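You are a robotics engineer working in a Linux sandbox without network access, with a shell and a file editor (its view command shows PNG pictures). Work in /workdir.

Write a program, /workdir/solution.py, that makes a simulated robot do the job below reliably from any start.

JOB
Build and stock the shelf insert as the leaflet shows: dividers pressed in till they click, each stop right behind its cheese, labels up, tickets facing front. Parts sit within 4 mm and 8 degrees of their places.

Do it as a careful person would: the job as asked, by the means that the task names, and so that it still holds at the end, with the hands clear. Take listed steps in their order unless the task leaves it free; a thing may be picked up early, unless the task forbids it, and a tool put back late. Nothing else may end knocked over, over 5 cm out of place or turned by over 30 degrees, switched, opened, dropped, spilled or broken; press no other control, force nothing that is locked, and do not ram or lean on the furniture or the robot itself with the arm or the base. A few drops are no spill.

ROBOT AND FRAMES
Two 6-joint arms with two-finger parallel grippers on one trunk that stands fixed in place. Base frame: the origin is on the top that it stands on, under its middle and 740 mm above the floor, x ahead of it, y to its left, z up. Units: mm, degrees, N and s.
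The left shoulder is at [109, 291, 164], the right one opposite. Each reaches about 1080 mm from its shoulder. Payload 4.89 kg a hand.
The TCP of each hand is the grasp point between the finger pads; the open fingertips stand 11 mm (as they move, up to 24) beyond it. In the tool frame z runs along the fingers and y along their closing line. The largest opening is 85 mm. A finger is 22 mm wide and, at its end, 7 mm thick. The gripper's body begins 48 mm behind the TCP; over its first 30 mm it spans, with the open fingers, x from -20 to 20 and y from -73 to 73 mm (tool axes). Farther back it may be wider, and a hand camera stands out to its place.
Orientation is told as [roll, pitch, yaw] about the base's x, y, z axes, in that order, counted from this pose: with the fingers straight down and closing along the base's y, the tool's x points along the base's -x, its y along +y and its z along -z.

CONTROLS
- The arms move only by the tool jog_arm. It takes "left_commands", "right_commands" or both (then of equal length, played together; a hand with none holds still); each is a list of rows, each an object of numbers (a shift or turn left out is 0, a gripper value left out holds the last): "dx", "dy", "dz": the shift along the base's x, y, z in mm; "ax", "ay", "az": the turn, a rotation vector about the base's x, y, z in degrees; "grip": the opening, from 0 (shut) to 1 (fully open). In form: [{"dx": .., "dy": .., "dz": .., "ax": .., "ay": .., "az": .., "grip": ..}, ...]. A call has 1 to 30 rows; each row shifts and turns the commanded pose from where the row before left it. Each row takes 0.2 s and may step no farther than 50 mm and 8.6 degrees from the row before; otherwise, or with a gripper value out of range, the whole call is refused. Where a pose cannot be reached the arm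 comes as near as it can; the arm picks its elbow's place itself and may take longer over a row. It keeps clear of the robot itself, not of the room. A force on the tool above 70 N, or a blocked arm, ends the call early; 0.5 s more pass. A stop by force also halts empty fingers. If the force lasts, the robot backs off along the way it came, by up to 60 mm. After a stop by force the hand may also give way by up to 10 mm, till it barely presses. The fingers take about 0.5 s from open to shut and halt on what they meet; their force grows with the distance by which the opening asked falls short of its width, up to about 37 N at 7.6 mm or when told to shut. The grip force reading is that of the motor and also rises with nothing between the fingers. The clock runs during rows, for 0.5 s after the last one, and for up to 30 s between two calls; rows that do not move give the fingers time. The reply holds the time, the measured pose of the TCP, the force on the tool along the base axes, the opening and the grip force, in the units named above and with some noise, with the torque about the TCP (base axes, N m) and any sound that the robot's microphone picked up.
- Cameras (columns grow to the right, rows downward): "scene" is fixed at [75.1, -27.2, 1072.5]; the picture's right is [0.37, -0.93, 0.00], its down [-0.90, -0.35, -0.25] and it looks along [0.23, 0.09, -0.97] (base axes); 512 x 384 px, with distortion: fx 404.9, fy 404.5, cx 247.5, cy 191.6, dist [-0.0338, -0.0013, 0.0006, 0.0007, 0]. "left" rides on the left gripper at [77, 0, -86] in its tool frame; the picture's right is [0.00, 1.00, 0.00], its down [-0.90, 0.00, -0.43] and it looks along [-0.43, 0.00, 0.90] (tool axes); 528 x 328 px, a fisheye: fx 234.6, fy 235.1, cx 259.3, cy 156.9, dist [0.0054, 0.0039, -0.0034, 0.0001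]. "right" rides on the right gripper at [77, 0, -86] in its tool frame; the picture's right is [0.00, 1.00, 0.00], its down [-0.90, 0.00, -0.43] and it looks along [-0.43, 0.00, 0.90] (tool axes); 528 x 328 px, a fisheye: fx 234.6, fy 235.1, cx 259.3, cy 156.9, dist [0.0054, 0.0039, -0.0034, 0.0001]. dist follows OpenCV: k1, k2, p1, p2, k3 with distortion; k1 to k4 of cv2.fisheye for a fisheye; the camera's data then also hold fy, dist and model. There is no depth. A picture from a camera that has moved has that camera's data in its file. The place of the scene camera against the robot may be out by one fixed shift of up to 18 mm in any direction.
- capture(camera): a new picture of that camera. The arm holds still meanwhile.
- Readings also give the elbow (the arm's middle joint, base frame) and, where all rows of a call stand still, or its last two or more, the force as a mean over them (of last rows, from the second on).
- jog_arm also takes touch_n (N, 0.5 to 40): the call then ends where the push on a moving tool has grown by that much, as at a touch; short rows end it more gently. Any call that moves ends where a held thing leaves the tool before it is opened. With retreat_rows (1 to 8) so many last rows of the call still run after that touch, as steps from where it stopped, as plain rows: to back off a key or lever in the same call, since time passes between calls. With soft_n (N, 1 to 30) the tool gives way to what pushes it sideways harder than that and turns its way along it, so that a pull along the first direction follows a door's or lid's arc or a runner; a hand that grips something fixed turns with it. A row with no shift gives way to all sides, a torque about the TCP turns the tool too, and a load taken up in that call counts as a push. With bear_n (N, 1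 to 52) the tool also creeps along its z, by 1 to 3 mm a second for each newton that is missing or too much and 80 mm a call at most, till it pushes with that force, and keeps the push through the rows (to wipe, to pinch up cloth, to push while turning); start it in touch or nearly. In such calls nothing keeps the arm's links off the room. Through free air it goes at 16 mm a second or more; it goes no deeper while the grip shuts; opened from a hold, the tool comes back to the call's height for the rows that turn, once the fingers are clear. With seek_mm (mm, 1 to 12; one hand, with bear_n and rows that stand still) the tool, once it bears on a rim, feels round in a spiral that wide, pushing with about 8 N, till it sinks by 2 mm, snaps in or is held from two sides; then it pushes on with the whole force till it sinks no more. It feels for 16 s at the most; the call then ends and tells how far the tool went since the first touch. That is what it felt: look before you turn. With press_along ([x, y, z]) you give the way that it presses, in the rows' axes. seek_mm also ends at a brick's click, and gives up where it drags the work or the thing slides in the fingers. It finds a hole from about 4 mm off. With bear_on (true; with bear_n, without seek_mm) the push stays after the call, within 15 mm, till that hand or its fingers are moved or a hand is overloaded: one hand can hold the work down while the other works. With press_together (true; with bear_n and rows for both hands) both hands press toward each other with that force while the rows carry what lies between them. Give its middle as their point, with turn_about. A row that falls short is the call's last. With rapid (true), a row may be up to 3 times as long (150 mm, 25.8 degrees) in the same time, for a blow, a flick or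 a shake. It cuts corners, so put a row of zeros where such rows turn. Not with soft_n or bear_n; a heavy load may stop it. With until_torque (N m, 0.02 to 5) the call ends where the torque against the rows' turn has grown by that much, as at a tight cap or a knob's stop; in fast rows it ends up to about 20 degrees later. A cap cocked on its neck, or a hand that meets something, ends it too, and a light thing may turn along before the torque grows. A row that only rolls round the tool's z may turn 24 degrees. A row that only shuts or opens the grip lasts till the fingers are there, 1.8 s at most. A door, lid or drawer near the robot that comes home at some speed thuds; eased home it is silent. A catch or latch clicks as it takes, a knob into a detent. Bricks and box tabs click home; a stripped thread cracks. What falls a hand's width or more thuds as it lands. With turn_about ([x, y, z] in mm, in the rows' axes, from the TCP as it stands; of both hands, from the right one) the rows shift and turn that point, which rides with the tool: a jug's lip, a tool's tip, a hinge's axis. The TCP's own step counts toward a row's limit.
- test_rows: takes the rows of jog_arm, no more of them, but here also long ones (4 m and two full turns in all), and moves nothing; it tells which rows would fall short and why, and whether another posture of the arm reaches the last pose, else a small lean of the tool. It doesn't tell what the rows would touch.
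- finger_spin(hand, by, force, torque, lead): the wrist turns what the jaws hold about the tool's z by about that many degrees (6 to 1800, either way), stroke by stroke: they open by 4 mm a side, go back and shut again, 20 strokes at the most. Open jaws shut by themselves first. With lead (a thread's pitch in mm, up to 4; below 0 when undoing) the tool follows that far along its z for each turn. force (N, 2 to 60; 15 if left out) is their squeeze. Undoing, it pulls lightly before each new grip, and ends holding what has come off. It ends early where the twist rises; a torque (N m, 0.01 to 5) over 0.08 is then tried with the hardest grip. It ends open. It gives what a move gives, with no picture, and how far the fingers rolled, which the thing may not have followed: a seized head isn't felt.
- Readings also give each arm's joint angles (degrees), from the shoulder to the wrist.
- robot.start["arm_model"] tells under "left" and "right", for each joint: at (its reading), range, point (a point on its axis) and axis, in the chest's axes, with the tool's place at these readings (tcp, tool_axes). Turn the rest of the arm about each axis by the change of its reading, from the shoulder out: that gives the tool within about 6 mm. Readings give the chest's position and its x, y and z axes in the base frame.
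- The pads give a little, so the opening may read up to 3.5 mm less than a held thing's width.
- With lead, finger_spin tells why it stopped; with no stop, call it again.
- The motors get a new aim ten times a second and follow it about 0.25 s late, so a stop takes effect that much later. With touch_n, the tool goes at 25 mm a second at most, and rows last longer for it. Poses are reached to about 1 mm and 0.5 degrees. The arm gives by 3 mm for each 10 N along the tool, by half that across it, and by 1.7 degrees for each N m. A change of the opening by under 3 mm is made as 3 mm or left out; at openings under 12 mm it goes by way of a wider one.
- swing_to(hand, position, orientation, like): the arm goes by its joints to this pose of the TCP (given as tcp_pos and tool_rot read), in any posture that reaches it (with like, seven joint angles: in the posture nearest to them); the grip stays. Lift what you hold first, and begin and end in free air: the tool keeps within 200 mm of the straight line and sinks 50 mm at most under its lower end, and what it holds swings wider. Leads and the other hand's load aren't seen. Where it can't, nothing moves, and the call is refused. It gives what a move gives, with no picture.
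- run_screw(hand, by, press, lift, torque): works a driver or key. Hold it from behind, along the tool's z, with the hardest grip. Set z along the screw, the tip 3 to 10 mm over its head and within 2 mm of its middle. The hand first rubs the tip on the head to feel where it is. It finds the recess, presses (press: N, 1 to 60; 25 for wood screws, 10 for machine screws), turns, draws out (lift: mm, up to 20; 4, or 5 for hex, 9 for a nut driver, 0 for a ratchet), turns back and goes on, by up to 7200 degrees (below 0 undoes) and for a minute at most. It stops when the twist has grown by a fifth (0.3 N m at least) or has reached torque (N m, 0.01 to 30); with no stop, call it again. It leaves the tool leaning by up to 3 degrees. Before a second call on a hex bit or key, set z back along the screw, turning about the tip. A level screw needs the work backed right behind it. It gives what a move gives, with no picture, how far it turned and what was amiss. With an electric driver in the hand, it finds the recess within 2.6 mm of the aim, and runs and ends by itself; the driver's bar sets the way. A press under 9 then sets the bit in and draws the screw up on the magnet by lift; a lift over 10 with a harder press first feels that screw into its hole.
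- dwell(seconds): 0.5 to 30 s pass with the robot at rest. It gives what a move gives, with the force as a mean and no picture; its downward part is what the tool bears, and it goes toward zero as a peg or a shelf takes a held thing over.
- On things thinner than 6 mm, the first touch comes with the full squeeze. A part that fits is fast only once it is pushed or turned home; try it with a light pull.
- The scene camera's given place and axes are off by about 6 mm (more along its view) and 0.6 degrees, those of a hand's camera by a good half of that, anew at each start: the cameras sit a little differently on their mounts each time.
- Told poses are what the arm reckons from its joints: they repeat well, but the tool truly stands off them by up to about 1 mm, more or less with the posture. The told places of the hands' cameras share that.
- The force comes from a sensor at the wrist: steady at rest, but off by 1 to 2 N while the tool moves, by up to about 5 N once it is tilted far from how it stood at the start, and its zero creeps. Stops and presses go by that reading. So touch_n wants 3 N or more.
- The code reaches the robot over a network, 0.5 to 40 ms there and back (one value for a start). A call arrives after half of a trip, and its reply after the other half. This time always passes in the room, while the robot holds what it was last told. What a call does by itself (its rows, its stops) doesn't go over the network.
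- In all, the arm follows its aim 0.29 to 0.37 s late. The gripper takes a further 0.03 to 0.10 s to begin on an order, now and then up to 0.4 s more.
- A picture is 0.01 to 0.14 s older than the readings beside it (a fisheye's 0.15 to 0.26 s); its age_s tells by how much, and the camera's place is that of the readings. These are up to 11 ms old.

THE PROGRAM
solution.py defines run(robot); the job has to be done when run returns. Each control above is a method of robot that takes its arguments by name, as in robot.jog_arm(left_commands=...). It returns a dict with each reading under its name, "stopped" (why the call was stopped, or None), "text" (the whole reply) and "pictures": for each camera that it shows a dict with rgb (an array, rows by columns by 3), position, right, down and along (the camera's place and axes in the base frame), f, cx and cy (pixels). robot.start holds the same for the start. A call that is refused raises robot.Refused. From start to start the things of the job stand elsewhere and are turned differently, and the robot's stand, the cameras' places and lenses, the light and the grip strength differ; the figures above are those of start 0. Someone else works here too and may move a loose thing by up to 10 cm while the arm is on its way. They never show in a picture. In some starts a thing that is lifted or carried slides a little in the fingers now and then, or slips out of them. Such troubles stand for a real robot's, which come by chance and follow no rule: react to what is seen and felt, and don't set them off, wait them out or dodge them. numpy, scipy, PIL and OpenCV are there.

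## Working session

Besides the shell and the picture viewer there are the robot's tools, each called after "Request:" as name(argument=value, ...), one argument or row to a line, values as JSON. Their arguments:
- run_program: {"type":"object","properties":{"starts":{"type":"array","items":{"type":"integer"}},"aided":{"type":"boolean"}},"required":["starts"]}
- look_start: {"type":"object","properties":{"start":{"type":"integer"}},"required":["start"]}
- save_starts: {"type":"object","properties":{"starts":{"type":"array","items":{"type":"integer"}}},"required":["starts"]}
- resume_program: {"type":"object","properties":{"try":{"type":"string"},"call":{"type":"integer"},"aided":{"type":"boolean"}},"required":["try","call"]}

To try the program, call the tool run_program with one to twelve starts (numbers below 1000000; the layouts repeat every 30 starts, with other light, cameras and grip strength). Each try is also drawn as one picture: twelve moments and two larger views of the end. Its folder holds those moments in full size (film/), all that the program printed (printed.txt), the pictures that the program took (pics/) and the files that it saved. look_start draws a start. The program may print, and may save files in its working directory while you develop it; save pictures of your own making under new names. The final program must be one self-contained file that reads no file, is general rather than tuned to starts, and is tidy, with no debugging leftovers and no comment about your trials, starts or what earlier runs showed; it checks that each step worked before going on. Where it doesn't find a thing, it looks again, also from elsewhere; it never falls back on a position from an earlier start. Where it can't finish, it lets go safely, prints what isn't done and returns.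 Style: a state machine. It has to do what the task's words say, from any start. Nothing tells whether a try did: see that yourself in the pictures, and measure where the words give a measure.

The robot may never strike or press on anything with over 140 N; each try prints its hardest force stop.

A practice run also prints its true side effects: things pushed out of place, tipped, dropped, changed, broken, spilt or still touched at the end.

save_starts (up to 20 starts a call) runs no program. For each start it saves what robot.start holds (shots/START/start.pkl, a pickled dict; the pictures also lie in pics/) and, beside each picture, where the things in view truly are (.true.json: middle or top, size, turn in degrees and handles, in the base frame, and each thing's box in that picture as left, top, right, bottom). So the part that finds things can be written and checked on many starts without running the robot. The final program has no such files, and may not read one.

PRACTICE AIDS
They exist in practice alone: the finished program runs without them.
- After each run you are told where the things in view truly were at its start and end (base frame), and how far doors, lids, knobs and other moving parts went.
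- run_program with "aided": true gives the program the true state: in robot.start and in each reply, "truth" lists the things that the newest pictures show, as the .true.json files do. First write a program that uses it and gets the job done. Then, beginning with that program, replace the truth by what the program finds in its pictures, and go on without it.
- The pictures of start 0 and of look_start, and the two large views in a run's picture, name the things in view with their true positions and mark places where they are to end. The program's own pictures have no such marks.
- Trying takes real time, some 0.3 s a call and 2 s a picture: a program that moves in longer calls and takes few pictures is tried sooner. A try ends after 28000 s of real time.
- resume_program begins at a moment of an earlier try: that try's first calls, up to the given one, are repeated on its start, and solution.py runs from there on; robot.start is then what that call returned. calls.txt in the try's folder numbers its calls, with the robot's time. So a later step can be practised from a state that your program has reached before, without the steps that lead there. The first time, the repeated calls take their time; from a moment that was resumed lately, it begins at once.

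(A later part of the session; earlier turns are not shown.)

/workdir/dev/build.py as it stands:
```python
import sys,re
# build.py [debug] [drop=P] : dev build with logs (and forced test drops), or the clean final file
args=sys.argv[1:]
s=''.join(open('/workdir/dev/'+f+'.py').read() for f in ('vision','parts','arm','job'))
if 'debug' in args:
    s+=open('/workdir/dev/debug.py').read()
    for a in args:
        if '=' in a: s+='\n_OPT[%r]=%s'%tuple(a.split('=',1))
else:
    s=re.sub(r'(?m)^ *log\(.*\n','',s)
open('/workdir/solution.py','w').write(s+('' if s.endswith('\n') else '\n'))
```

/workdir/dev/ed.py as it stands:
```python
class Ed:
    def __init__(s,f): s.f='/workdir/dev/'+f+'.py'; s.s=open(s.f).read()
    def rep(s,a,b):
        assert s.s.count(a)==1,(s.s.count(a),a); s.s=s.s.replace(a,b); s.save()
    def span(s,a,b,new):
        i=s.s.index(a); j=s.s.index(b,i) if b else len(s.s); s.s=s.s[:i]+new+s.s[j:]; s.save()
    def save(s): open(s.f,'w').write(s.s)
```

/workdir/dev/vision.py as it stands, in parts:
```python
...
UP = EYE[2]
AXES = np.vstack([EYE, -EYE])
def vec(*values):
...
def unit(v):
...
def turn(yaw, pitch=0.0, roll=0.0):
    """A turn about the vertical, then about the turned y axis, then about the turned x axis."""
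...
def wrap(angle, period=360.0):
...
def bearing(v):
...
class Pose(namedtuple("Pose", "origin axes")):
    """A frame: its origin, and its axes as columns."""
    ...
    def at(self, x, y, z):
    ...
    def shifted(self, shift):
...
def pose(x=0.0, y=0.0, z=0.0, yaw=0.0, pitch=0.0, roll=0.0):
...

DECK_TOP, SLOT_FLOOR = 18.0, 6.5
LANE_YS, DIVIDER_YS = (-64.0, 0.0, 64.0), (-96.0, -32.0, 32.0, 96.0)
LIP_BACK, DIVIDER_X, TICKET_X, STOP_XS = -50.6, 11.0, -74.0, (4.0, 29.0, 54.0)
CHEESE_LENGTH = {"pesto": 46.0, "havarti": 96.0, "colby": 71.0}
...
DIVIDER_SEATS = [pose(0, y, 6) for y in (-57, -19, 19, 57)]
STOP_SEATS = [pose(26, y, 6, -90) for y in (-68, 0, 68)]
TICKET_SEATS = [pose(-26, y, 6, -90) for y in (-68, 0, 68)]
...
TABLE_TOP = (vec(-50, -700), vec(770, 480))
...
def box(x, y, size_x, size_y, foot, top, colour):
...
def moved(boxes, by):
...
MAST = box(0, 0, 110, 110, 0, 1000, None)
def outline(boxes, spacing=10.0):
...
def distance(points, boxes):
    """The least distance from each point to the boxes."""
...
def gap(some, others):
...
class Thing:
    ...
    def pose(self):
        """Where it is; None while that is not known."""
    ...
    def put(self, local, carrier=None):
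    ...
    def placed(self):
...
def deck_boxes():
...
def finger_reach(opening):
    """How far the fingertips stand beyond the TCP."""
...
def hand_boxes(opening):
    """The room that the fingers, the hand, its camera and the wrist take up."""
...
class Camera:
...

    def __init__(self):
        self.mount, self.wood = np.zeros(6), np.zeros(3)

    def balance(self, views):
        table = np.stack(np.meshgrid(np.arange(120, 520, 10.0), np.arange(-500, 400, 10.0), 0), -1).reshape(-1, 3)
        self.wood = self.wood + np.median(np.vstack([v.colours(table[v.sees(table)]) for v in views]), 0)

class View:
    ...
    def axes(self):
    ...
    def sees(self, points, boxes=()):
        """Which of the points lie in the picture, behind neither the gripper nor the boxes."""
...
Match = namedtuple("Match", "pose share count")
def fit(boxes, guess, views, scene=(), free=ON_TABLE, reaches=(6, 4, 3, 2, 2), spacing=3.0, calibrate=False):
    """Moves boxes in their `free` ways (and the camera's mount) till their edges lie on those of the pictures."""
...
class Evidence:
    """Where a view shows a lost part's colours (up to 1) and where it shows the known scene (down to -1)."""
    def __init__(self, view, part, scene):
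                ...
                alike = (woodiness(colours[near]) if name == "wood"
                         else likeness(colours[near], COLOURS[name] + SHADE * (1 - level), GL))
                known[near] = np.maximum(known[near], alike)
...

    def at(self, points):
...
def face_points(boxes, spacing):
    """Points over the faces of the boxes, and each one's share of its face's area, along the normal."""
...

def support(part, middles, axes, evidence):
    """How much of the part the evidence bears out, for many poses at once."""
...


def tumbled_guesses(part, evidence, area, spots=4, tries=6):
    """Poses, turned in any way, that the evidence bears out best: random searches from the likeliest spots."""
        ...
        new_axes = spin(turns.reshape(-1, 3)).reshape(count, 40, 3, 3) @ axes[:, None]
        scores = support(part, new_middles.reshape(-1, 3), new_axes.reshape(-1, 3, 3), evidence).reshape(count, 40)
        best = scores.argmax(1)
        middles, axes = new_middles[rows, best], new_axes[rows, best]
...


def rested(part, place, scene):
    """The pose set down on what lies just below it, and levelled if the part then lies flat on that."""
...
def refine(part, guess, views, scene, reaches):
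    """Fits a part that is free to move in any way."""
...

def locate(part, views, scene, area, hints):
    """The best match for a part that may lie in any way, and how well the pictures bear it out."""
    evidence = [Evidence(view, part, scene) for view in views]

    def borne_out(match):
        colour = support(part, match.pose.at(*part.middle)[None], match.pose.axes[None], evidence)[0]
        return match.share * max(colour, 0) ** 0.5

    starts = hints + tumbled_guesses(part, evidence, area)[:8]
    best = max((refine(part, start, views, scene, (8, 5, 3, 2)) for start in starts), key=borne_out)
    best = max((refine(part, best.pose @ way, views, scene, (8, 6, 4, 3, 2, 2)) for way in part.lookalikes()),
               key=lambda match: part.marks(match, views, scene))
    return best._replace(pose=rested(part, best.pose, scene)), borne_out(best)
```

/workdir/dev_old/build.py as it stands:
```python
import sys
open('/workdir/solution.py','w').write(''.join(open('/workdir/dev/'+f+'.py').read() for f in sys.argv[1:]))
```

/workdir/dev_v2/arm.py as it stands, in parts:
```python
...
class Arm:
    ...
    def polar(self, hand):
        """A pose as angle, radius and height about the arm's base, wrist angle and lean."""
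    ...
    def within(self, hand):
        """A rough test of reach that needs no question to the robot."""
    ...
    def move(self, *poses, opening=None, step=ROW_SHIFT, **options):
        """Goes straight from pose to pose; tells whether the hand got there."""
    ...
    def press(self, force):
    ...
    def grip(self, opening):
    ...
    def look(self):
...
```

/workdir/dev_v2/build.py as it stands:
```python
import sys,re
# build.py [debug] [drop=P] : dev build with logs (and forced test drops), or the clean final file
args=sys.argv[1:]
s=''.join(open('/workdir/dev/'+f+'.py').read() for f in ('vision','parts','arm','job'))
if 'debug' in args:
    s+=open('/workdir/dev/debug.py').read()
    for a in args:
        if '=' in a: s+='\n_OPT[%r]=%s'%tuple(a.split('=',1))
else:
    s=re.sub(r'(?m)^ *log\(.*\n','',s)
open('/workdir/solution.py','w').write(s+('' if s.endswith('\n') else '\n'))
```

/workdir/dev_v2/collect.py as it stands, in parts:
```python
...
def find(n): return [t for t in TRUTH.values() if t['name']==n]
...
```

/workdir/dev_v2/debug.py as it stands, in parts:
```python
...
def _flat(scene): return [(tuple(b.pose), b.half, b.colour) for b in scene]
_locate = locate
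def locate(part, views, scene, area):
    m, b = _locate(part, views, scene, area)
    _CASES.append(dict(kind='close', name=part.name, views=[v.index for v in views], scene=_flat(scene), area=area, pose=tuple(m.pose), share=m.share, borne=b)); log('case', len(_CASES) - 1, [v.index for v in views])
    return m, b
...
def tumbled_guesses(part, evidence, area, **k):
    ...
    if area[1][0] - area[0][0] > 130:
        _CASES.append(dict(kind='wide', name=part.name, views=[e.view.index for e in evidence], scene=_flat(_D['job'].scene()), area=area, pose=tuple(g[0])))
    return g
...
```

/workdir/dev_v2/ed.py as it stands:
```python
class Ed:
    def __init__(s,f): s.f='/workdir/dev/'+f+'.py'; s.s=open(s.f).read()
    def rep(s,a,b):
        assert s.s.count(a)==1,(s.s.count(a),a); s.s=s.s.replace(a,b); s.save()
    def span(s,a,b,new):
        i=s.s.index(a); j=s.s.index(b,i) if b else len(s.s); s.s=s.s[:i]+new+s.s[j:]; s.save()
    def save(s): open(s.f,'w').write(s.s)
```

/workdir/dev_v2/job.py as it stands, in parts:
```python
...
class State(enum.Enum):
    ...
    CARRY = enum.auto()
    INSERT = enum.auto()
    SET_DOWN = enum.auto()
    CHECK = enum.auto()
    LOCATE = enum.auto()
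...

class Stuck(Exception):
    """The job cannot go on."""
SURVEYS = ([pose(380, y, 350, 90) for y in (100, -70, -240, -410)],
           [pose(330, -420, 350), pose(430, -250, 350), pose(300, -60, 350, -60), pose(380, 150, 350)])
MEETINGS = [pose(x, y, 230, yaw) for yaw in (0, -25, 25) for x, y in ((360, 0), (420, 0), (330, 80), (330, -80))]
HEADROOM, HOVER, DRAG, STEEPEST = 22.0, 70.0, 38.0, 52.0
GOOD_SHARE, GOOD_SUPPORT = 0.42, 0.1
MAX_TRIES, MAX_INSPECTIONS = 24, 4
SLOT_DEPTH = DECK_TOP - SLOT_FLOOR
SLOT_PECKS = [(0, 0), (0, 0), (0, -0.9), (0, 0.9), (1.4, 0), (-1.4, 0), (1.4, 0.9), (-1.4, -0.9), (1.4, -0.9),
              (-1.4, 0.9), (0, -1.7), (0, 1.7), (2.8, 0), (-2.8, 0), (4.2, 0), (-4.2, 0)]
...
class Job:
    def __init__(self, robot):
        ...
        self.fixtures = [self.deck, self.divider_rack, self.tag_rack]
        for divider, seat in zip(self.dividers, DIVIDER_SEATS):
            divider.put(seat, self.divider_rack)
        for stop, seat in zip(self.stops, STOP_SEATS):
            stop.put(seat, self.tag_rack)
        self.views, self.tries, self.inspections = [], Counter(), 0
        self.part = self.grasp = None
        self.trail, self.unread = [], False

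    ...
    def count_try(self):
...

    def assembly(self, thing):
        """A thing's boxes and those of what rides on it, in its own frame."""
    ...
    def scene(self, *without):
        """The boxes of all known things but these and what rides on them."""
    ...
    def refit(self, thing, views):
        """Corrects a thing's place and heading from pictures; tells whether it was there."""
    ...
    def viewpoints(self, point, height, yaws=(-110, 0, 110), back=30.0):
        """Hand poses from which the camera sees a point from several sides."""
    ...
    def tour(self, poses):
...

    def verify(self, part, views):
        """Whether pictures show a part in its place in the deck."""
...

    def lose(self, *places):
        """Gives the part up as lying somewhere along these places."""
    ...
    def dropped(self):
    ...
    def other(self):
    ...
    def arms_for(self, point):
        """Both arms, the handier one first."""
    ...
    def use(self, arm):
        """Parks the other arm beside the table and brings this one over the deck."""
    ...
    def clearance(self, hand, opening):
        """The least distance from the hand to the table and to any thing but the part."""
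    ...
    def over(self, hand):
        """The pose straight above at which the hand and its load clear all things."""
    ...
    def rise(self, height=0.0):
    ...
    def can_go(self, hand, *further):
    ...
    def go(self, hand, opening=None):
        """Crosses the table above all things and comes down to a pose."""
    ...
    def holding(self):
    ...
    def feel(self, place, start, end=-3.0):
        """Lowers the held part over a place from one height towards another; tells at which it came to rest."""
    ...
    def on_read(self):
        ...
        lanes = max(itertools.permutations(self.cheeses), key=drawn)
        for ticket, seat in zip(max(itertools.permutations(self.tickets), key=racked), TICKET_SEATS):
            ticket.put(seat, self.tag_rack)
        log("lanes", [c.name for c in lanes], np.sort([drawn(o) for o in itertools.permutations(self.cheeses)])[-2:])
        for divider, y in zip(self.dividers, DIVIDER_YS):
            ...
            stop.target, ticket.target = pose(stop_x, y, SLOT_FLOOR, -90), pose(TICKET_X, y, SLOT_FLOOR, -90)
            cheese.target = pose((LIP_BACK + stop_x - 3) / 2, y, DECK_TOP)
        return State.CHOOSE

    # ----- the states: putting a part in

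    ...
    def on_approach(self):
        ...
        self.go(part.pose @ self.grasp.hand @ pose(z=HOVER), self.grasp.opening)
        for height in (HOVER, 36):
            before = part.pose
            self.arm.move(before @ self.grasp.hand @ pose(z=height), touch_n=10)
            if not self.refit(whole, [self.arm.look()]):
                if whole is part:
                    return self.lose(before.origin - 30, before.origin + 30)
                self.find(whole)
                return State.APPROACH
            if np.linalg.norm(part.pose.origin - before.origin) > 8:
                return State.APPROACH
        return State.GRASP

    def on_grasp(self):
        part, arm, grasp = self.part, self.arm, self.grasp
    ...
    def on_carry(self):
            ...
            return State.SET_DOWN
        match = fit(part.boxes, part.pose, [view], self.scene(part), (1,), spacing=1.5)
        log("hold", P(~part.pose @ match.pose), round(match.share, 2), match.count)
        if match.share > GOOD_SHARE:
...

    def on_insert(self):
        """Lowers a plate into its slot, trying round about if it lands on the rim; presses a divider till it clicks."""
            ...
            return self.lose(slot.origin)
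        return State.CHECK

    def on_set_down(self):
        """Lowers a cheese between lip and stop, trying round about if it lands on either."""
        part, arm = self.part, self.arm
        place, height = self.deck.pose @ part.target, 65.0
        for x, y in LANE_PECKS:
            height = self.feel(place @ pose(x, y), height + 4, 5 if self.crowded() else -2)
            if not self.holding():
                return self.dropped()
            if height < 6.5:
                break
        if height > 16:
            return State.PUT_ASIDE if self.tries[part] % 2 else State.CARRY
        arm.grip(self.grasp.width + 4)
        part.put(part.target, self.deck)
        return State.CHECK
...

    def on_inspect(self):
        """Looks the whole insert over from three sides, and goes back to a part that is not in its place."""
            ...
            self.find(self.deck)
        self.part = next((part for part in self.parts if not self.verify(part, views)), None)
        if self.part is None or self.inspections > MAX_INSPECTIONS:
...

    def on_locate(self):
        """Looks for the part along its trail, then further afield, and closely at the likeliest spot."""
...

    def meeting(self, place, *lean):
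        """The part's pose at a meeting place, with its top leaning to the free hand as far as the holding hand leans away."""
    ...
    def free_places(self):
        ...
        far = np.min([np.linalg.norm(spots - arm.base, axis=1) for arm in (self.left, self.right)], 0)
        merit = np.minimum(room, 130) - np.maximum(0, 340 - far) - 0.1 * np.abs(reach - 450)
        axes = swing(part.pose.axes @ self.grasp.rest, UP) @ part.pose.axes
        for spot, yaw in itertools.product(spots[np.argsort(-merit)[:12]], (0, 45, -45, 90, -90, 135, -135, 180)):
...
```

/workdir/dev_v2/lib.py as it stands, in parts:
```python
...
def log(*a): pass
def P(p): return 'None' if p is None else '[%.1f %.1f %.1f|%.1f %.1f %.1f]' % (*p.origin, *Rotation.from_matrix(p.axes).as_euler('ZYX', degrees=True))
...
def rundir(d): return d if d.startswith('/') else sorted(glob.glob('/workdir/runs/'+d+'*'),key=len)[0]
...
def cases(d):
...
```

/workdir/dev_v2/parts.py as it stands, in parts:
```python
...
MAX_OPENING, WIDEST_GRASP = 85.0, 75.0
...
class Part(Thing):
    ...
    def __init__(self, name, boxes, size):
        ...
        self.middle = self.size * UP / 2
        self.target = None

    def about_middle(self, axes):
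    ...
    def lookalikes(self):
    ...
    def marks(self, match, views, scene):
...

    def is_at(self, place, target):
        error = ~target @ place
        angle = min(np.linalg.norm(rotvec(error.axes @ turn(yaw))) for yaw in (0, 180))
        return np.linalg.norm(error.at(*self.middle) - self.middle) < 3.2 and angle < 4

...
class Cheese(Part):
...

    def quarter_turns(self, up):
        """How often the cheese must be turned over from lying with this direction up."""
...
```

View /workdir/tmp/v.png

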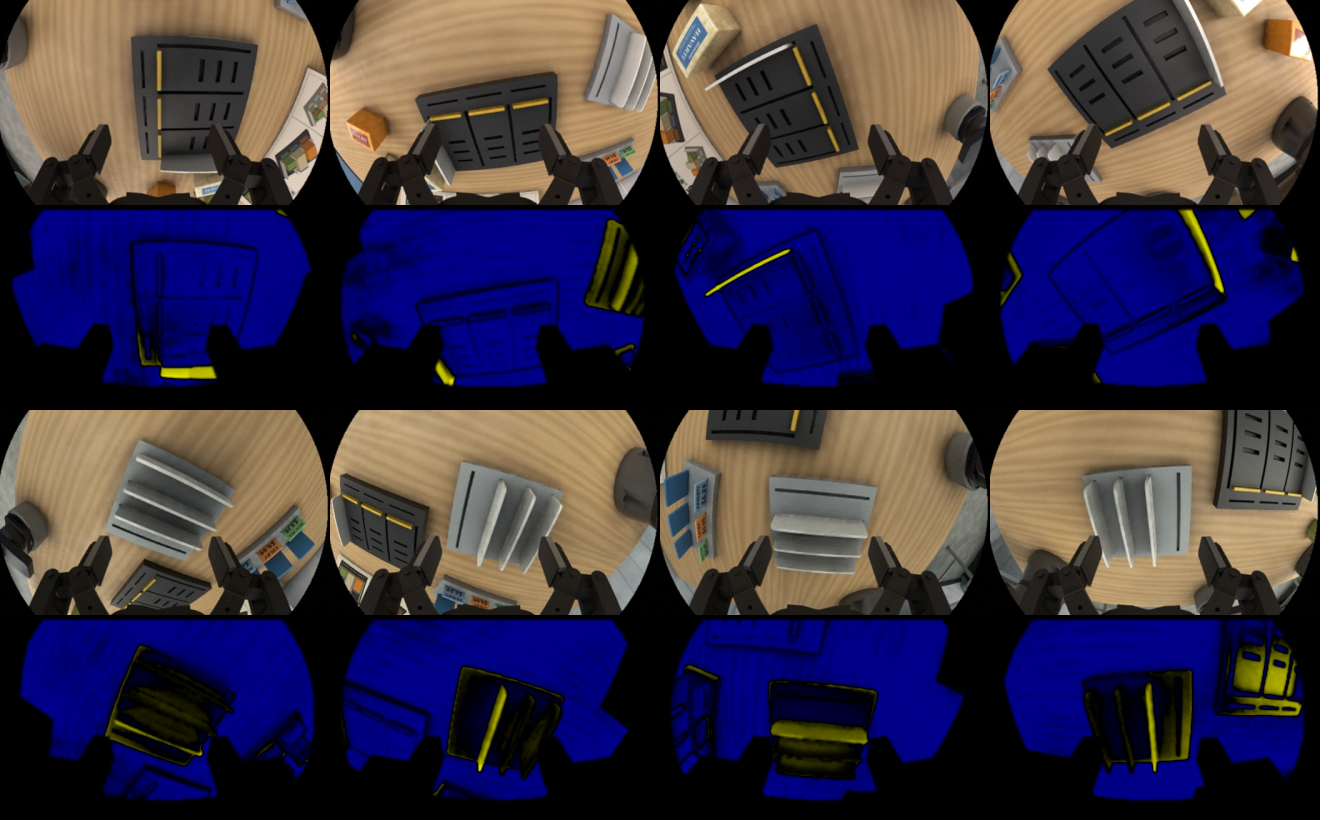

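```bash
cd /workdir/dev; cat > e2.py <<'E'
from ed import Ed
v=Ed('vision')
v.rep('(1 - level), GL))','(1 - level), 0.2))')
v.span('def support(part','def tumbled_guesses','''def votes_for(part, middles, axes, evidence):
    """For many poses at once: the evidence's votes on points of the part, each weighted by the area seen there."""
    face = np.sort(part.size)[1:].prod()
    points, areas = face_points(part.boxes, face ** 0.5 / 5.5)
    points = middles[:, None] + (points - part.middle) @ axes.transpose(0, 2, 1)
    areas = areas @ axes.transpose(0, 2, 1) / face / len(evidence)
    votes = [e.at(points) * np.maximum(np.sum(areas * unit(e.view.eye - points), -1), 0) for e in evidence]
    return np.hstack([*votes, 0.05 * np.minimum(points[..., 2].min(1, keepdims=True) + 2, 0)])


''')
v.rep('''        scores = support(part, new_middles.reshape(-1, 3), new_axes.reshape(-1, 3, 3), evidence).reshape(count, 40)
''','''        scores = votes_for(part, new_middles.reshape(-1, 3), new_axes.reshape(-1, 3, 3), evidence)
        scores = scores.sum(1).reshape(count, 40)
''')
v.span('def locate(part','','''def locate(part, views, scene, area, hints):
    """The best match for a part that may lie in any way, and how far the colours there are for it, from -1 to 1."""
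    evidence = [Evidence(view, part, scene) for view in views]

    def votes(match):
        return votes_for(part, match.pose.at(*part.middle)[None], match.pose.axes[None], evidence)

    starts = hints + tumbled_guesses(part, evidence, area)[:8]
    best = max((refine(part, start, views, scene, (8, 5, 3, 2)) for start in starts),
               key=lambda match: match.share ** 4 * votes(match).sum())
    best = max((refine(part, best.pose @ way, views, scene, (8, 6, 4, 3, 2, 2)) for way in part.lookalikes()),
               key=lambda match: part.marks(match, views, scene))
    return best._replace(pose=rested(part, best.pose, scene)), votes(best).sum() / (np.abs(votes(best)).sum() + 0.03)
''')
p=Ed('parts')
p.rep('''        self.target = None
''','''        self.target = self.home = None
''')
p.rep('''np.linalg.norm(error.at(*self.middle) - self.middle) < 3.2 and angle < 4''','''np.linalg.norm(error.at(*self.middle) - self.middle) < 3.9 and angle < 7''')
p.rep('''    def __init__(self):
        super().__init__("divider", (130, 4.7, 46))
''','''    def __init__(self):
        super().__init__("divider", (130, 4.7, 46))

    def is_at(self, place, target):
        return super().is_at(place, target) and abs(place.axes[2, 0]) < 0.05
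''')
p.rep('''    def quarter_turns(self, up):''','''    def is_at(self, place, target):
        return super().is_at(place, target) and place.tilt < 3

    def quarter_turns(self, up):''')
j=Ed('job')
j.rep('GOOD_SHARE, GOOD_SUPPORT = 0.42, 0.1\nMAX_TRIES, MAX_INSPECTIONS = 24, 4','GOOD_SHARE, SURE_SHARE, GOOD_COLOUR = 0.42, 0.58, 0.3\nMAX_TRIES, MAX_INSPECTIONS = 36, 4')
j.rep('''        for divider, seat in zip(self.dividers, DIVIDER_SEATS):
            divider.put(seat, self.divider_rack)
        for stop, seat in zip(self.stops, STOP_SEATS):
            stop.put(seat, self.tag_rack)
''','''        self.bases = [box(*arm.base[:2], 160, 160, 0, 300, None) for arm in (self.left, self.right)]
        self.rack(self.dividers, DIVIDER_SEATS, self.divider_rack)
        self.rack(self.stops, STOP_SEATS, self.tag_rack)
''')
j.rep('self.trail, self.unread = [], False','self.trail, self.nudged, self.unread = [], [], False')
j.rep('''    def assembly(self, thing):''','''    @staticmethod
    def rack(parts, seats, rack):
        for part, seat in zip(parts, seats):
            part.home = (seat, rack)
            part.put(seat, rack)

    def assembly(self, thing):''')
j.rep('''        for ticket, seat in zip(max(itertools.permutations(self.tickets), key=racked), TICKET_SEATS):
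            ticket.put(seat, self.tag_rack)
''','''        self.rack(max(itertools.permutations(self.tickets), key=racked), TICKET_SEATS, self.tag_rack)
''')
j.rep('''            cheese.target = pose((LIP_BACK + stop_x - 3) / 2, y, DECK_TOP)
''','''            cheese.target = pose((LIP_BACK + stop_x - 3) / 2, y, DECK_TOP)
        self.parts[-3:] = lanes[0], lanes[2], lanes[1]
        self.use(self.left)
''')
j.span('    def verify(self','    def lose(','''    def follow(self, views):
        """Corrects the places of the things that stand free, and seeks those that should be in view but are not."""
        for thing in self.fixtures + [c for c in self.cheeses if c.carrier is None and c.pose is not None]:
            centre = thing.pose.origin
            if sum(view.sees(centre[None])[0] for view in views) > 1 and not self.refit(thing, views):
                self.spot(thing, views, (centre[:2] - 130, centre[:2] + 130))

    def verify(self, part, place, views):
        """Whether pictures show a part in a place."""
        match = refine(part, place, views, self.scene(part), (6, 4, 3, 2, 2))
        log("verify", part.name, P(~place @ match.pose), round(match.share, 2), match.count)
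        return match.share > GOOD_SHARE and match.count > 40 and part.is_at(match.pose, place)

''')
j.span('''        for height in (HOVER, 36):
            before''','''        return State.GRASP''','''        for height in (HOVER, 36):
            before = part.pose
            self.arm.move(before @ self.grasp.hand @ pose(z=height), touch_n=10)
            if not self.refit(whole, [self.arm.look()]):
                if whole is part:
                    return self.lose(before.origin - 30, before.origin + 30)
                self.find(whole)
                return State.APPROACH
            if np.linalg.norm(part.pose.origin - before.origin) > 8:
                return State.APPROACH
            if whole is part and isinstance(part, Plate) and abs(before.axes[2, 1]) < 0.9:
                part.put(before)
''')
j.rep('''        match = fit(part.boxes, part.pose, [view], self.scene(part), (1,), spacing=1.5)
''','''        free = (0, 1) if isinstance(part, Divider) else (1,)
        match = fit(part.boxes, part.pose, [view], self.scene(part), free, (12, 9, 6, 4, 3, 2), 0.7)
''')
j.span('    def on_insert(self)','    def on_set_down','''    def stand_on_deck(self):
        """Sets the held plate on the deck beside its slot, to learn how far it reaches below the fingers."""
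        part = self.part
        foot = self.feel(self.deck.pose @ pose(7, 5 * isinstance(part, Divider), SLOT_DEPTH) @ part.target, 26, -10)
        part.put(part.local @ pose(z=-foot), self.arm)

    def on_insert(self):
        """Lowers a plate into its slot, trying round about if it lands on the rim."""
        part, arm = self.part, self.arm
        slot, arm.clicks = self.deck.pose @ part.target, 0
        for attempt, (x, y) in enumerate(SLOT_PECKS):
            if attempt == 1:
                self.stand_on_deck()
            height = self.feel(slot @ pose(x, y), SLOT_DEPTH + (4 if attempt else 22))
            if not self.holding():
                return self.dropped()
            if height < SLOT_DEPTH - 3 or arm.clicks:
                return State.PRESS if isinstance(part, Divider) else State.CHECK
        return State.CARRY

    def on_press(self):
        """Presses a divider till it clicks; one that hangs askew on the rim is levelled on the deck for a new try."""
        part, arm = self.part, self.arm
        for force in (15, 30, 48):
            if not arm.clicks:
                arm.press(force)
        log("pressed", arm.clicks, P(~(self.deck.pose @ part.target) @ part.pose))
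        if arm.clicks or part.pose.origin[2] < SLOT_FLOOR + 2:
            return State.CHECK
        self.stand_on_deck()
        arm.press(35)
        return State.CARRY

''')
j.rep('    INSERT = enum.auto()\n','    INSERT = enum.auto()\n    PRESS = enum.auto()\n')
j.span('''        arm.grip(self.grasp.width + 4)
        part.put(part.target, self.deck)''','    def on_inspect','''        return State.CHECK

    def on_check(self):
        """Lets the part go, and looks at it from both sides."""
        part, arm = self.part, self.arm
        arm.grip(self.grasp.width + (4 if isinstance(part, Cheese) else 10))
        part.put(part.target, self.deck)
        arm.move(arm.aim @ pose(z=35))
        self.rise()
        across = wrap(arm.polar(arm.aim)[3] + 90, 180)
        views = self.tour(self.viewpoints(part.pose.origin, 130, (across, across - np.copysign(160, across))))
        self.refit(self.deck, views)
        return State.CHOOSE if self.verify(part, part.pose, views) else self.lose(part.pose.origin)

''')
j.rep('if not self.verify(part, views)), None)','if not self.verify(part, part.pose, views)), None)')
j.span('    def on_locate(self)','    def meeting(','''    def likely_spots(self):
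        """Where the lost part may lie: where it was left, else as pictures of its trail or the whole table suggest."""
        if len(self.trail) == 1:
            yield self.trail[0]
        trail, views = np.linspace(self.trail[-1], self.trail[0], 4), []
        area = (trail.min(0)[:2] - 150, trail.max(0)[:2] + 150)
        for poses in ([self.viewpoints(p, 240, [yaw])[0] for p, yaw in zip(trail, (-90, 0, 90, 0))], *SURVEYS):
            self.rise(240)
            views += self.tour(poses)
            self.follow(views)
            evidence = [Evidence(view, self.part, self.scene() + self.bases) for view in views]
            for guess in tumbled_guesses(self.part, evidence, area)[:12] if views else ():
                yield guess.at(*self.part.middle)
            yield from self.trail
            area = TABLE_TOP

    def on_locate(self):
        """Looks closely at one likely spot after the other."""
        self.count_try()
        self.rise(130)
        self.arm.grip(MAX_OPENING)
        tried = []
        for spot in self.likely_spots():
            if all(np.linalg.norm((spot - other)[:2]) > 45 for other in tried):
                log("guess", self.part.name, spot)
                tried.append(spot)
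                self.use(self.arms_for(spot)[0])
                height = max(np.clip(spot[2], 0, 100) + 80, self.over(pose()).origin[2])
                if self.settle(self.tour(self.viewpoints(spot, height, (-120, -40, 40, 120))), spot):
                    return State.CHOOSE if self.part.carrier is self.deck else State.APPROACH
        raise Stuck(f"the {self.part.name} was not found")

    def settle(self, views, spot):
        """Takes the part's pose from close pictures of a spot; tells whether it is there."""
        part = self.part
        if len(views) < 2:
            return False
        self.follow(views)
        seats = [(local, thing) for local, thing in filter(None, ((part.target, self.deck), part.home))
                 if np.linalg.norm(((thing.pose @ local).origin - spot)[:2]) < 60]
        hints = [thing.pose @ local @ pose(z=z) for local, thing in seats for z in (0, 6, 12)]
        match, colour = locate(part, views, self.scene() + self.bases, (spot[:2] - 60, spot[:2] + 60), hints)
        log("located", part.name, P(match.pose), round(match.share, 2), match.count, "colour", round(colour, 2), "marks", round(part.marks(match, views, self.scene()), 3))
        for local, thing in seats:
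            if np.linalg.norm(part.middle - (~(thing.pose @ local) @ match.pose).at(*part.middle)) < 5 or colour < GOOD_COLOUR:
                if self.verify(part, thing.pose @ local, views):
                    part.put(local, thing)
                    return True
        if match.share < SURE_SHARE or match.count < 150 or colour < GOOD_COLOUR:
            return False
        self.unread = isinstance(part, Ticket) and part.marks(match, views, self.scene()) <= 0
        part.put(match.pose)
        return True

    def nudges(self):
        """Poses of the shut hand on the part or behind it, with a shift that takes it to the open; the best first."""
        part = self.part
        points, middle = face_points(part.placed(), 3.0)[0], part.pose.at(*part.middle)
        foot = points[:, 2].min()
        walls = [MAST, *self.bases, *(b for b in self.scene(part) if b.half.min() > 0.1
                                      and outline([b])[:, 2].max() > foot + 3)]

        def room(way):
            gaps = np.array([distance(points[::5] + way * length, walls) for length in (6, 12, 24, NUDGE, 80, 130)])
            blocked = np.maximum.accumulate(np.mean(gaps == 0, 1))
            return np.max((np.minimum(gaps, 30).mean(1) - 300 * blocked)[3:] - vec(0, 4, 8))

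        def on_top(way):
            return vec(*middle[:2], points[np.linalg.norm((points - middle)[:, :2], axis=1) < 12, 2].max())

        def behind(way):
            band = points[np.abs((points - middle) @ np.cross(UP, way)) < 9]
            back = (middle - band) @ way
            return vec(*(middle - way * (back.max() + 16))[:2], band[back > back.max() - 4, 2].min() + 1.5)

        ways = [unit(axis * (1 - UP)) for axis in AXES @ part.pose.axes.T if abs(axis[2]) < 0.9]
        ways += [turn(angle)[:, 0] for angle in range(0, 360, 15)]
        holds = (on_top, behind) if abs(part.pose.axes[2, 1]) > 0.97 else (behind, on_top)
        for way, hold, yaw in itertools.product(sorted(ways, key=room, reverse=True)[:14], holds, (90, 270, 0, 180)):
            hand = Pose(hold(way) + finger_reach(0) * UP, turn(bearing(way) + yaw))
            if hold is on_top or gap(moved(hand_boxes(0), hand), part.placed()) > 1:
                yield hand, way, hold is on_top

    def on_nudge(self):
        """Drags or pushes a part that leaves the fingers no room, in a way that has not been in vain before."""
        middle = self.part.pose.at(*self.part.middle)
        nearest = min(self.fixtures, key=lambda thing: distance(middle[None], thing.placed())[0])
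        lie = (~nearest.pose).at(*middle)
        in_vain = [(way, drag) for former, way, drag in self.nudged if np.linalg.norm(former - lie) < 10]
        for (hand, way, drag), arm in itertools.product(self.nudges(), self.arms_for(middle)):
            shift = way * (NUDGE if drag else NUDGE + 9)
            if (any(drag == dragged and way @ went > 0.85 for went, dragged in in_vain) or not arm.within(hand)
                    or min(self.clearance(hand.shifted(share * shift), 0) for share in (0, 0.5, 1)) < 0.5):
                continue
            self.use(arm)
            if self.can_go(hand, hand.shifted(shift)):
                log("drag" if drag else "push", P(hand), shift)
                self.nudged.append((lie, way, drag))
                self.go(hand @ pose(z=30), 0)
                arm.move(hand @ pose(z=-6 * drag), step=4.0, touch_n=4)
                arm.move(arm.aim.shifted(shift), step=3.0, **({"bear_n": 5} if drag else {"touch_n": 8}))
                arm.move(arm.aim.shifted(-3 * way + 3 * UP))
                return self.lose(middle + NUDGE * way)
        raise Stuck(f"the {self.part.name} cannot be taken as it lies")

''')
j.rep('HEADROOM, HOVER, DRAG, STEEPEST','HEADROOM, HOVER, NUDGE, STEEPEST')
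j.rep('''        merit = np.minimum(room, 130) - np.maximum(0, 340 - far) - 0.1 * np.abs(reach - 450)
''','''        merit = (np.minimum(room, 110) - np.maximum(0, 320 - far) - 0.1 * np.abs(reach - 450)
                 - 0.1 * np.linalg.norm(spots - self.deck.pose.origin, axis=1))
''')
d=Ed('debug')
d.rep('''def locate(part, views, scene, area):
    m, b = _locate(part, views, scene, area)''','''def locate(part, views, scene, area, hints):
    m, b = _locate(part, views, scene, area, hints)''')
d.rep("area=area, pose=tuple(m.pose),","area=area, hints=[tuple(h) for h in hints], pose=tuple(m.pose),")
d.rep("_flat(_D['job'].scene())","_flat(_D['job'].scene() + _D['job'].bases)")
E
python3 e2.py; cat > t17.py <<'E'
from lib import *
bases=[box(60,y,160,160,0,300,None) for y in (-420,420)]
for a in ('014_start2:1,11,14,16','014_start7:1,4,8','015_start12:3,5','015_start14:1,8','015_start0:3,7','014_start3:1'):
    r,_,k=a.partition(':'); C=cases(r)
    for c in [C[int(i)] for i in k.split(',')]:
        views=[c['V'][i] for i in c['views']]; p=c['part']; t=time.time()
        m,col=locate(p,views,c['scene']+bases,c['area'],[])
        print(c['id'],c['name'],P(c['pose']),round(c['share'],2),'->',P(m.pose),round(m.share,2),m.count,round(col,2),'%.1fs'%(time.time()-t))
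E
python3 t17.py
```

```text
014/2:1 divider [354.5 -251.0 2.4|-1.4 -0.0 90.0] 0.93 -> [354.6 -251.0 2.4|-1.4 -0.0 90.0] 0.94 841 0.96 3.1s
014/2:11 divider [335.5 -248.2 9.8|179.9 0.1 14.5] 0.7 -> [354.6 -236.9 9.4|0.0 -0.0 -0.0] 0.9 679 0.29 2.5s
014/2:14 divider [199.4 63.9 15.3|19.7 -0.1 91.4] 0.63 -> [199.4 63.8 15.3|19.7 -0.1 91.3] 0.63 596 0.41 2.9s
014/2:16 divider [215.5 -15.3 14.5|-158.0 0.4 87.6] 0.56 -> [215.5 -15.4 14.4|-158.0 0.3 87.7] 0.58 861 0.79 2.9s
014/7:1 divider [243.6 69.8 7.4|-20.2 0.0 -0.0] 0.83 -> [243.5 69.9 7.4|-20.2 0.0 -0.0] 0.83 562 0.67 3.0s
014/7:4 divider [345.4 -236.0 13.0|180.0 4.9 0.7] 0.74 -> [339.3 -236.0 12.5|180.0 4.8 0.7] 0.7 526 0.08 2.5s
014/7:8 divider [56.4 -423.9 8.5|-41.9 5.9 66.4] 0.11 -> [48.3 -454.4 13.5|-3.5 0.0 90.0] 0.0 7 0.0 4.0s
015/12:3 divider [236.9 163.5 7.4|5.5 -0.0 -0.0] 0.84 -> [236.8 163.5 7.4|5.4 -0.0 -0.0] 0.84 588 0.58 3.0s
015/12:5 colby ticket [268.0 21.8 7.0|-89.6 -0.2 -2.7] 0.82 -> [267.6 21.7 6.9|-89.6 -0.2 -3.2] 0.82 366 0.81 2.6s
015/14:1 divider [305.6 -187.9 8.7|122.2 3.7 92.2] 0.0 -> [308.4 -190.7 7.7|125.7 3.3 92.0] 0.0 0 0.26 1.8s
015/14:8 divider [650.2 -398.8 8.4|-6.4 -2.3 94.4] 0.93 -> [653.7 -399.0 6.9|-6.0 0.9 94.5] 0.92 242 0.47 6.9s
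015/0:3 stop [298.1 -155.2 8.4|-89.7 -0.0 -0.0] 0.85 -> [298.4 -155.2 8.4|-89.8 -0.0 -0.0] 0.8 384 0.75 2.8s
015/0:7 stop [299.6 -155.8 75.5|89.3 -1.3 -174.5] 0.56 -> [299.6 -155.8 75.5|89.3 -1.5 -174.8] 0.56 355 0.75 2.8s
014/3:1 divider [255.2 63.8 18.0|174.1 0.1 57.1] 0.97 -> [255.2 63.9 18.1|174.1 0.1 57.1] 0.97 637 0.93 3.0s
```

```bash
cd /workdir/dev; cat > e3.py <<'E'
from ed import Ed
v=Ed('vision'); v.rep('DECK_TOP, SLOT_FLOOR = 18.0, 6.5','DECK_TOP, SLOT_FLOOR = 18.0, 7.0')
p=Ed('parts')
p.rep('''        return super().is_at(place, target) and abs(place.axes[2, 0]) < 0.05''','''        """Its bright top edge looks a little higher than it is."""
        return super().is_at(place, target @ pose(z=1)) and abs(place.axes[2, 0]) < 0.05''')
j=Ed('job')
j.rep('0.42, 0.58, 0.3','0.42, 0.6, 0.05')
j.span('''        hints = [thing.pose @ local''','''        self.unread = isinstance''','''        for local, thing in seats:
            if self.verify(part, thing.pose @ local, views):
                part.put(local, thing)
                return True
        hints = [thing.pose @ local @ pose(z=z) for local, thing in seats for z in (6, 12)]
        match, colour = locate(part, views, self.scene() + self.bases, (spot[:2] - 60, spot[:2] + 60), hints)
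        log("located", part.name, P(match.pose), round(match.share, 2), match.count, "colour", round(colour, 2), "marks", round(part.marks(match, views, self.scene()), 3))
        seen = match.count / len(views) / (part.size[0] + part.size[2])
        if match.share < SURE_SHARE or seen < 0.4 or colour < GOOD_COLOUR:
            return False
''')
E
python3 e3.py; cat > t18.py <<'E'
from lib import *
# empty seats and ticket marks
def near(scene,colour,half): return [b for b in scene if b.colour==colour and abs(b.half[0]-half)<1][0]
c=cases('015_start12')[3]; views=[c['V'][i] for i in c['views']]
rack=near(c['scene'],'rack',75).pose@pose(z=-8); d=Divider()
for s in DIVIDER_SEATS[:2]:
    m=refine(d,rack@s,views,c['scene'],(6,4,3,2,2)); print('rack seat',P(~(rack@s)@m.pose),round(m.share,2),m.count)
c=cases('014_start2')[11]; views=[c['V'][i] for i in c['views']]
deck=near(c['scene'],'deck',88).pose@pose(z=-9)
for y in DIVIDER_YS[:2]:
    s=deck@pose(11,y,7); m=refine(d,s,views,c['scene'],(6,4,3,2,2)); print('deck',P(~s@m.pose),round(m.share,2),m.count)
for part,s in [(Stop(),pose(x,-64,7,-90)) for x in STOP_XS]+[(Ticket(n),pose(-74,-64,7,-90)) for n in CHEESE_LENGTH]+[(Cheese('pesto'),pose(-25,-64,18))]:
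    s=deck@s; m=refine(part,s,views,c['scene'],(6,4,3,2,2)); print('empty',part.name,P(~s@m.pose),round(m.share,2),m.count)
for r in ('015_start0','015_start12'):
    c=cases(r)[-1]; deck=near(c['scene'],'deck',88).pose@pose(z=-9); V=c['V']
    L=open(rundir(r)+'/log.txt').read().split('\n')
    for name,y in (('pesto',-64),('havarti',0),('colby',64)):
        i=[k for k,l in enumerate(L) if l.startswith('## check %s ticket'%name)][0]
        idx=[int(l.split()[1]) for l in L[i:i+9] if 'look' in l]; t=Ticket(name); views=[V[k] for k in idx]
        m=refine(t,deck@pose(-74,y,7,-90),views,moved(deck_boxes(),deck),(6,4,3,2,2))
        print(r,name,idx,round(m.share,2),[round(t.marks(Match(m.pose@w,1,0),views,moved(deck_boxes(),deck)),3) for w in t.lookalikes()])
E
python3 t18.py
```

```text
rack seat [1.4 -1.9 -14.0|0.5 3.7 0.1] 0.16 552
rack seat [0.7 -0.8 1.2|0.0 -0.0 -4.0] 0.84 588
deck [-0.1 -0.1 1.4|0.0 -0.1 -0.7] 0.9 679
deck [0.3 6.2 -0.0|-0.4 -1.1 5.3] 0.26 670
empty stop [-5.8 7.7 1.6|0.8 2.6 9.1] 0.32 655
empty stop [-6.5 7.6 -0.6|-0.5 5.5 3.7] 0.28 656
empty stop [-6.3 8.1 0.7|1.7 5.2 9.6] 0.29 653
empty pesto ticket [-5.7 4.5 -10.2|-0.0 6.5 3.4] 0.24 271
empty havarti ticket [-6.3 4.4 -10.4|0.1 6.5 3.3] 0.25 272
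empty colby ticket [-7.9 3.8 -4.1|1.2 10.4 3.2] 0.18 288
empty pesto [4.9 3.8 -4.4|-0.3 -7.0 1.3] 0.23 776
015_start0 pesto [50, 51] 0.76 [0.071, 0.0, 0.062, 0.0]
015_start0 havarti [55, 56] 0.89 [0.0, 0.0, 0.0, 0.0]
015_start0 colby [60, 61] 0.7 [0.0, 0.0, 0.0, 0.0]
015_start12 pesto [61, 62] 0.83 [0.067, 0.0, 0.059, 0.0]
015_start12 havarti [66, 67] 0.82 [0.057, 0.0, 0.004, 0.0]
015_start12 colby [71, 72] 0.73 [-0.022, 0.0, 0.053, 0.0]
```

```bash
cd /workdir/dev; cat > e4.py <<'E'
from ed import Ed
d=Ed('debug')
d.rep("""_tm.process_time()); return f(self)
""","""_tm.process_time())
        if not _OPT.get('drop'): return f(self)
        try: return f(self)
        except Stuck as e:
            if self.part not in self.parts or self.part.carrier is self.arm: raise
            log('GIVEN UP', e); print('GIVEN UP', e); self.parts.remove(self.part); self.rise(200); return State.CHOOSE
""")
E
python3 e4.py; cd ..; python3 dev/build.py debug "drop={'D':.35,'S':.6,'T':.6,'C':.6}" tumble=0.25; python3 -m pyflakes solution.py 2>/dev/null | head
```

```text
(no output)
```

Request:
run_program(
  starts=[2,3,14,26],
)

```text
start 2: the program ran to its end; ended at 2242 s after 1309 calls; force stops 0; side effects: none; picture: runs/016_start2/film.png
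truly, at the start (base frame, mm): lane stop middle [475.0, 230.0, 40.0], turned -86.0 degrees; colby ticket middle [428.0, 158.0, 27.0], turned -86.0 degrees; colby block middle [154.0, -265.0, 30.0], turned -106.0 degrees; lane stop middle [480.0, 162.0, 40.0], turned -86.0 degrees; havarti ticket middle [434.0, 90.0, 27.0], turned -86.0 degrees; havarti block middle [422.0, -420.0, 30.0], turned 45.0 degrees; lane stop middle [485.0, 94.0, 40.0], turned -86.0 degrees; pesto jack ticket middle [423.0, 226.0, 27.0], turned -86.0 degrees; pesto jack block middle [256.0, -552.0, 30.0], turned -110.0 degrees; lane divider middle [180.0, 149.0, 29.0], turned -70.0 degrees; lane divider middle [193.0, 113.0, 29.0], turned -70.0 degrees; lane divider middle [205.0, 77.0, 29.0], turned -70.0 degrees; lane divider middle [218.0, 41.0, 29.0], turned -70.0 degrees; shelf insert leaflet middle [667.0, -176.0, 133.0], turned -87.0 degrees; shelf deck middle [344.0, -140.0, 13.0], turned -90.0 degrees; tag rack middle [454.0, 160.0, 9.0], turned -86.0 degrees
truly, at the end (base frame, mm): lane stop middle [374.0, -77.0, 41.0], turned -91.0 degrees; colby ticket middle [270.0, -77.0, 28.0], turned -90.0 degrees; colby block middle [136.0, -119.0, 30.0], turned 0.0 degrees; lane stop middle [399.0, -141.0, 41.0], turned 90.0 degrees; havarti block middle [422.0, -421.0, 30.0], turned 45.0 degrees; lane stop middle [349.0, -205.0, 41.0], turned 90.0 degrees; pesto jack ticket middle [272.0, -206.0, 28.0], turned -90.0 degrees; pesto jack block middle [318.0, -205.0, 48.0], turned -179.0 degrees; lane divider middle [355.0, -45.0, 30.0], turned -90.0 degrees; lane divider middle [356.0, -109.0, 30.0], turned -90.0 degrees; lane divider middle [356.0, -173.0, 30.0], turned -90.0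 degrees; lane divider middle [356.0, -237.0, 30.0], turned -90.0 degrees; shelf deck middle [345.0, -141.0, 13.0], turned -90.0 degrees; divider rack middle [199.0, 95.0, 8.0], turned -71.0 degrees
solution.py:1198: UserWarning: Gimbal lock detected. Setting third angle to zero since it is not possible to uniquely determine all angles.
  self.grasp = self.plan()
GIVEN UP the havarti ticket cannot be taken as it lies
Stopped: the colby could not be put in
Not done: colby, havarti

start 3: the program ran to its end; ended at 1497 s after 886 calls; force stops 0; side effects: none; picture: runs/016_start3/film.png
truly, at the start (base frame, mm): lane stop middle [452.0, 168.0, 40.0], turned -89.0 degrees; colby ticket middle [401.0, 100.0, 27.0], turned -89.0 degrees; colby block middle [310.0, -494.0, 30.0], turned -151.0 degrees; lane stop middle [453.0, 100.0, 40.0], turned -89.0 degrees; havarti ticket middle [402.0, 32.0, 27.0], turned -89.0 degrees; havarti block middle [507.0, -134.0, 30.0], turned 114.0 degrees; lane stop middle [454.0, 32.0, 40.0], turned -89.0 degrees; pesto jack ticket middle [400.0, 168.0, 27.0], turned -89.0 degrees; pesto jack block middle [497.0, -325.0, 30.0], turned -48.0 degrees; lane divider middle [266.0, 180.0, 29.0], turned -96.0 degrees; lane divider middle [262.0, 142.0, 29.0], turned -96.0 degrees; lane divider middle [258.0, 104.0, 29.0], turned -96.0 degrees; lane divider middle [254.0, 66.0, 29.0], turned -96.0 degrees; shelf insert leaflet middle [673.0, -187.0, 133.0], turned -90.0 degrees; tag rack middle [427.0, 100.0, 9.0], turned -89.0 degrees; shelf deck middle [344.0, -140.0, 13.0], turned -90.0 degrees
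truly, at the end (base frame, mm): lane stop middle [373.0, -85.0, 41.0], turned -90.0 degrees; colby ticket middle [270.0, -85.0, 28.0], turned -90.0 degrees; colby block middle [331.0, -85.0, 48.0], turned -179.0 degrees; lane stop middle [398.0, -148.0, 41.0], turned -91.0 degrees; havarti ticket middle [270.0, -149.0, 28.0], turned -90.0 degrees; havarti block middle [344.0, -149.0, 48.0], turned -180.0 degrees; lane stop middle [348.0, -213.0, 41.0], turned -90.0 degrees; pesto jack ticket middle [270.0, -213.0, 28.0], turned -90.0 degrees; pesto jack block middle [319.0, -215.0, 48.0], turned 179.0 degrees; lane divider middle [356.0, -53.0, 31.0], turned -90.0 degrees; lane divider middle [355.0, -117.0, 30.0], turned -90.0 degrees; lane divider middle [355.0, -181.0, 30.0], turned -90.0 degrees; lane divider middle [355.0, -245.0, 30.0], turned -90.0 degrees; shelf deck middle [344.0, -149.0, 13.0], turned -90.0 degrees; shelf insert leaflet middle [673.0, -187.0, 133.0], turned -90.0 degrees; tag rack middle [425.0, 100.0, 9.0], turned -89.0 degrees
solution.py:1198: UserWarning: Gimbal lock detected. Setting third angle to zero since it is not possible to uniquely determine all angles.
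  self.grasp = self.plan()
The shelf insert is built and stocked.

start 14: the program ran to its end; ended at 3132 s after 1803 calls; force stops 2, the hardest at 70 N; side effects: none; picture: runs/016_start14/film.png
truly, at the start (base frame, mm): lane stop middle [510.0, 225.0, 40.0], turned -69.0 degrees; colby ticket middle [486.0, 143.0, 27.0], turned -69.0 degrees; colby block middle [388.0, -465.0, 30.0], turned -102.0 degrees; lane stop middle [534.0, 162.0, 40.0], turned -69.0 degrees; havarti ticket middle [511.0, 80.0, 27.0], turned -69.0 degrees; havarti block middle [449.0, -340.0, 30.0], turned -169.0 degrees; lane stop middle [559.0, 99.0, 40.0], turned -69.0 degrees; pesto jack ticket middle [461.0, 206.0, 27.0], turned -69.0 degrees; pesto jack block middle [272.0, -424.0, 30.0], turned -140.0 degrees; lane divider middle [302.0, 193.0, 29.0], turned -85.0 degrees; lane divider middle [306.0, 155.0, 29.0], turned -85.0 degrees; lane divider middle [309.0, 118.0, 29.0], turned -85.0 degrees; lane divider middle [313.0, 80.0, 29.0], turned -85.0 degrees; shelf insert leaflet middle [642.0, -231.0, 133.0], turned -96.0 degrees; shelf deck middle [344.0, -140.0, 13.0], turned -90.0 degrees; tag rack middle [510.0, 153.0, 9.0], turned -69.0 degrees
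truly, at the end (base frame, mm): lane stop middle [375.0, -75.0, 41.0], turned 90.0 degrees; colby ticket middle [271.0, -76.0, 28.0], turned -90.0 degrees; colby block middle [171.0, 0.0, 80.0], turned -90.0 degrees; lane stop middle [400.0, -139.0, 41.0], turned 90.0 degrees; havarti ticket middle [272.0, -140.0, 28.0], turned -90.0 degrees; havarti block middle [346.0, -140.0, 48.0], turned -180.0 degrees; lane stop middle [350.0, -204.0, 41.0], turned -90.0 degrees; pesto jack ticket middle [272.0, -203.0, 28.0], turned -90.0 degrees; pesto jack block middle [171.0, 4.0, 27.0], turned 174.0 degrees; lane divider middle [357.0, -42.0, 30.0], turned -90.0 degrees; lane divider middle [357.0, -108.0, 30.0], turned -90.0 degrees; lane divider middle [357.0, -173.0, 31.0], turned -90.0 degrees; lane divider middle [357.0, -236.0, 30.0], turned -90.0 degrees; shelf deck middle [346.0, -140.0, 13.0], turned -90.0 degrees; shelf insert leaflet middle [642.0, -231.0, 133.0], turned -96.0 degrees; divider rack middle [307.0, 136.0, 8.0], turned -85.0 degrees
solution.py:1198: UserWarning: Gimbal lock detected. Setting third angle to zero since it is not possible to uniquely determine all angles.
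  self.grasp = self.plan()
GIVEN UP the pesto was not found
GIVEN UP the colby could not be put in
The shelf insert is built and stocked.

start 26: the program ran to its end; ended at 2477 s after 1536 calls; force stops 0; side effects: none; picture: runs/016_start26/film.png
truly, at the start (base frame, mm): lane stop middle [532.0, 137.0, 40.0], turned -95.0 degrees; colby ticket middle [475.0, 74.0, 27.0], turned -95.0 degrees; colby block middle [492.0, -164.0, 30.0], turned 151.0 degrees; lane stop middle [527.0, 69.0, 40.0], turned -95.0 degrees; havarti ticket middle [469.0, 6.0, 27.0], turned -95.0 degrees; havarti block middle [438.0, -326.0, 30.0], turned -156.0 degrees; lane stop middle [521.0, 2.0, 40.0], turned -95.0 degrees; pesto jack ticket middle [480.0, 141.0, 27.0], turned -95.0 degrees; lane divider middle [228.0, 142.0, 29.0], turned -75.0 degrees; lane divider middle [237.0, 105.0, 29.0], turned -75.0 degrees; lane divider middle [247.0, 69.0, 29.0], turned -75.0 degrees; lane divider middle [257.0, 32.0, 29.0], turned -75.0 degrees; shelf insert leaflet middle [674.0, -221.0, 133.0], turned -87.0 degrees; tag rack middle [501.0, 72.0, 9.0], turned -95.0 degrees; shelf deck middle [344.0, -140.0, 13.0], turned -90.0 degrees; divider rack middle [242.0, 87.0, 8.0], turned -75.0 degrees
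truly, at the end (base frame, mm): lane stop middle [371.0, -78.0, 41.0], turned -90.0 degrees; colby ticket middle [270.0, -79.0, 28.0], turned -89.0 degrees; colby block middle [329.0, -78.0, 48.0], turned -180.0 degrees; lane stop middle [398.0, -143.0, 41.0], turned -90.0 degrees; havarti ticket middle [391.0, -79.0, 37.0], turned 52.0 degrees; havarti block middle [344.0, -142.0, 48.0], turned -179.0 degrees; lane stop middle [348.0, -207.0, 41.0], turned 90.0 degrees; pesto jack ticket middle [383.0, -82.0, 42.0], turned 0.0 degrees; pesto jack block middle [320.0, -205.0, 48.0], turned 0.0 degrees; lane divider middle [359.0, -46.0, 36.0], turned -90.0 degrees; lane divider middle [355.0, -110.0, 30.0], turned -90.0 degrees; lane divider middle [355.0, -174.0, 30.0], turned -90.0 degrees; lane divider middle [355.0, -238.0, 30.0], turned -90.0 degrees; shelf deck middle [344.0, -142.0, 13.0], turned -90.0 degrees; divider rack middle [242.0, 87.0, 8.0], turned -75.0 degrees; tag rack middle [496.0, 72.0, 9.0], turned -95.0 degrees
GIVEN UP the divider could not be put in
solution.py:1198: UserWarning: Gimbal lock detected. Setting third angle to zero since it is not possible to uniquely determine all angles.
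  self.grasp = self.plan()
GIVEN UP the pesto ticket cannot be taken as it lies
GIVEN UP the havarti ticket cannot be taken as it lies
GIVEN UP the stop cannot be taken as it lies
The shelf insert is built and stocked.
```

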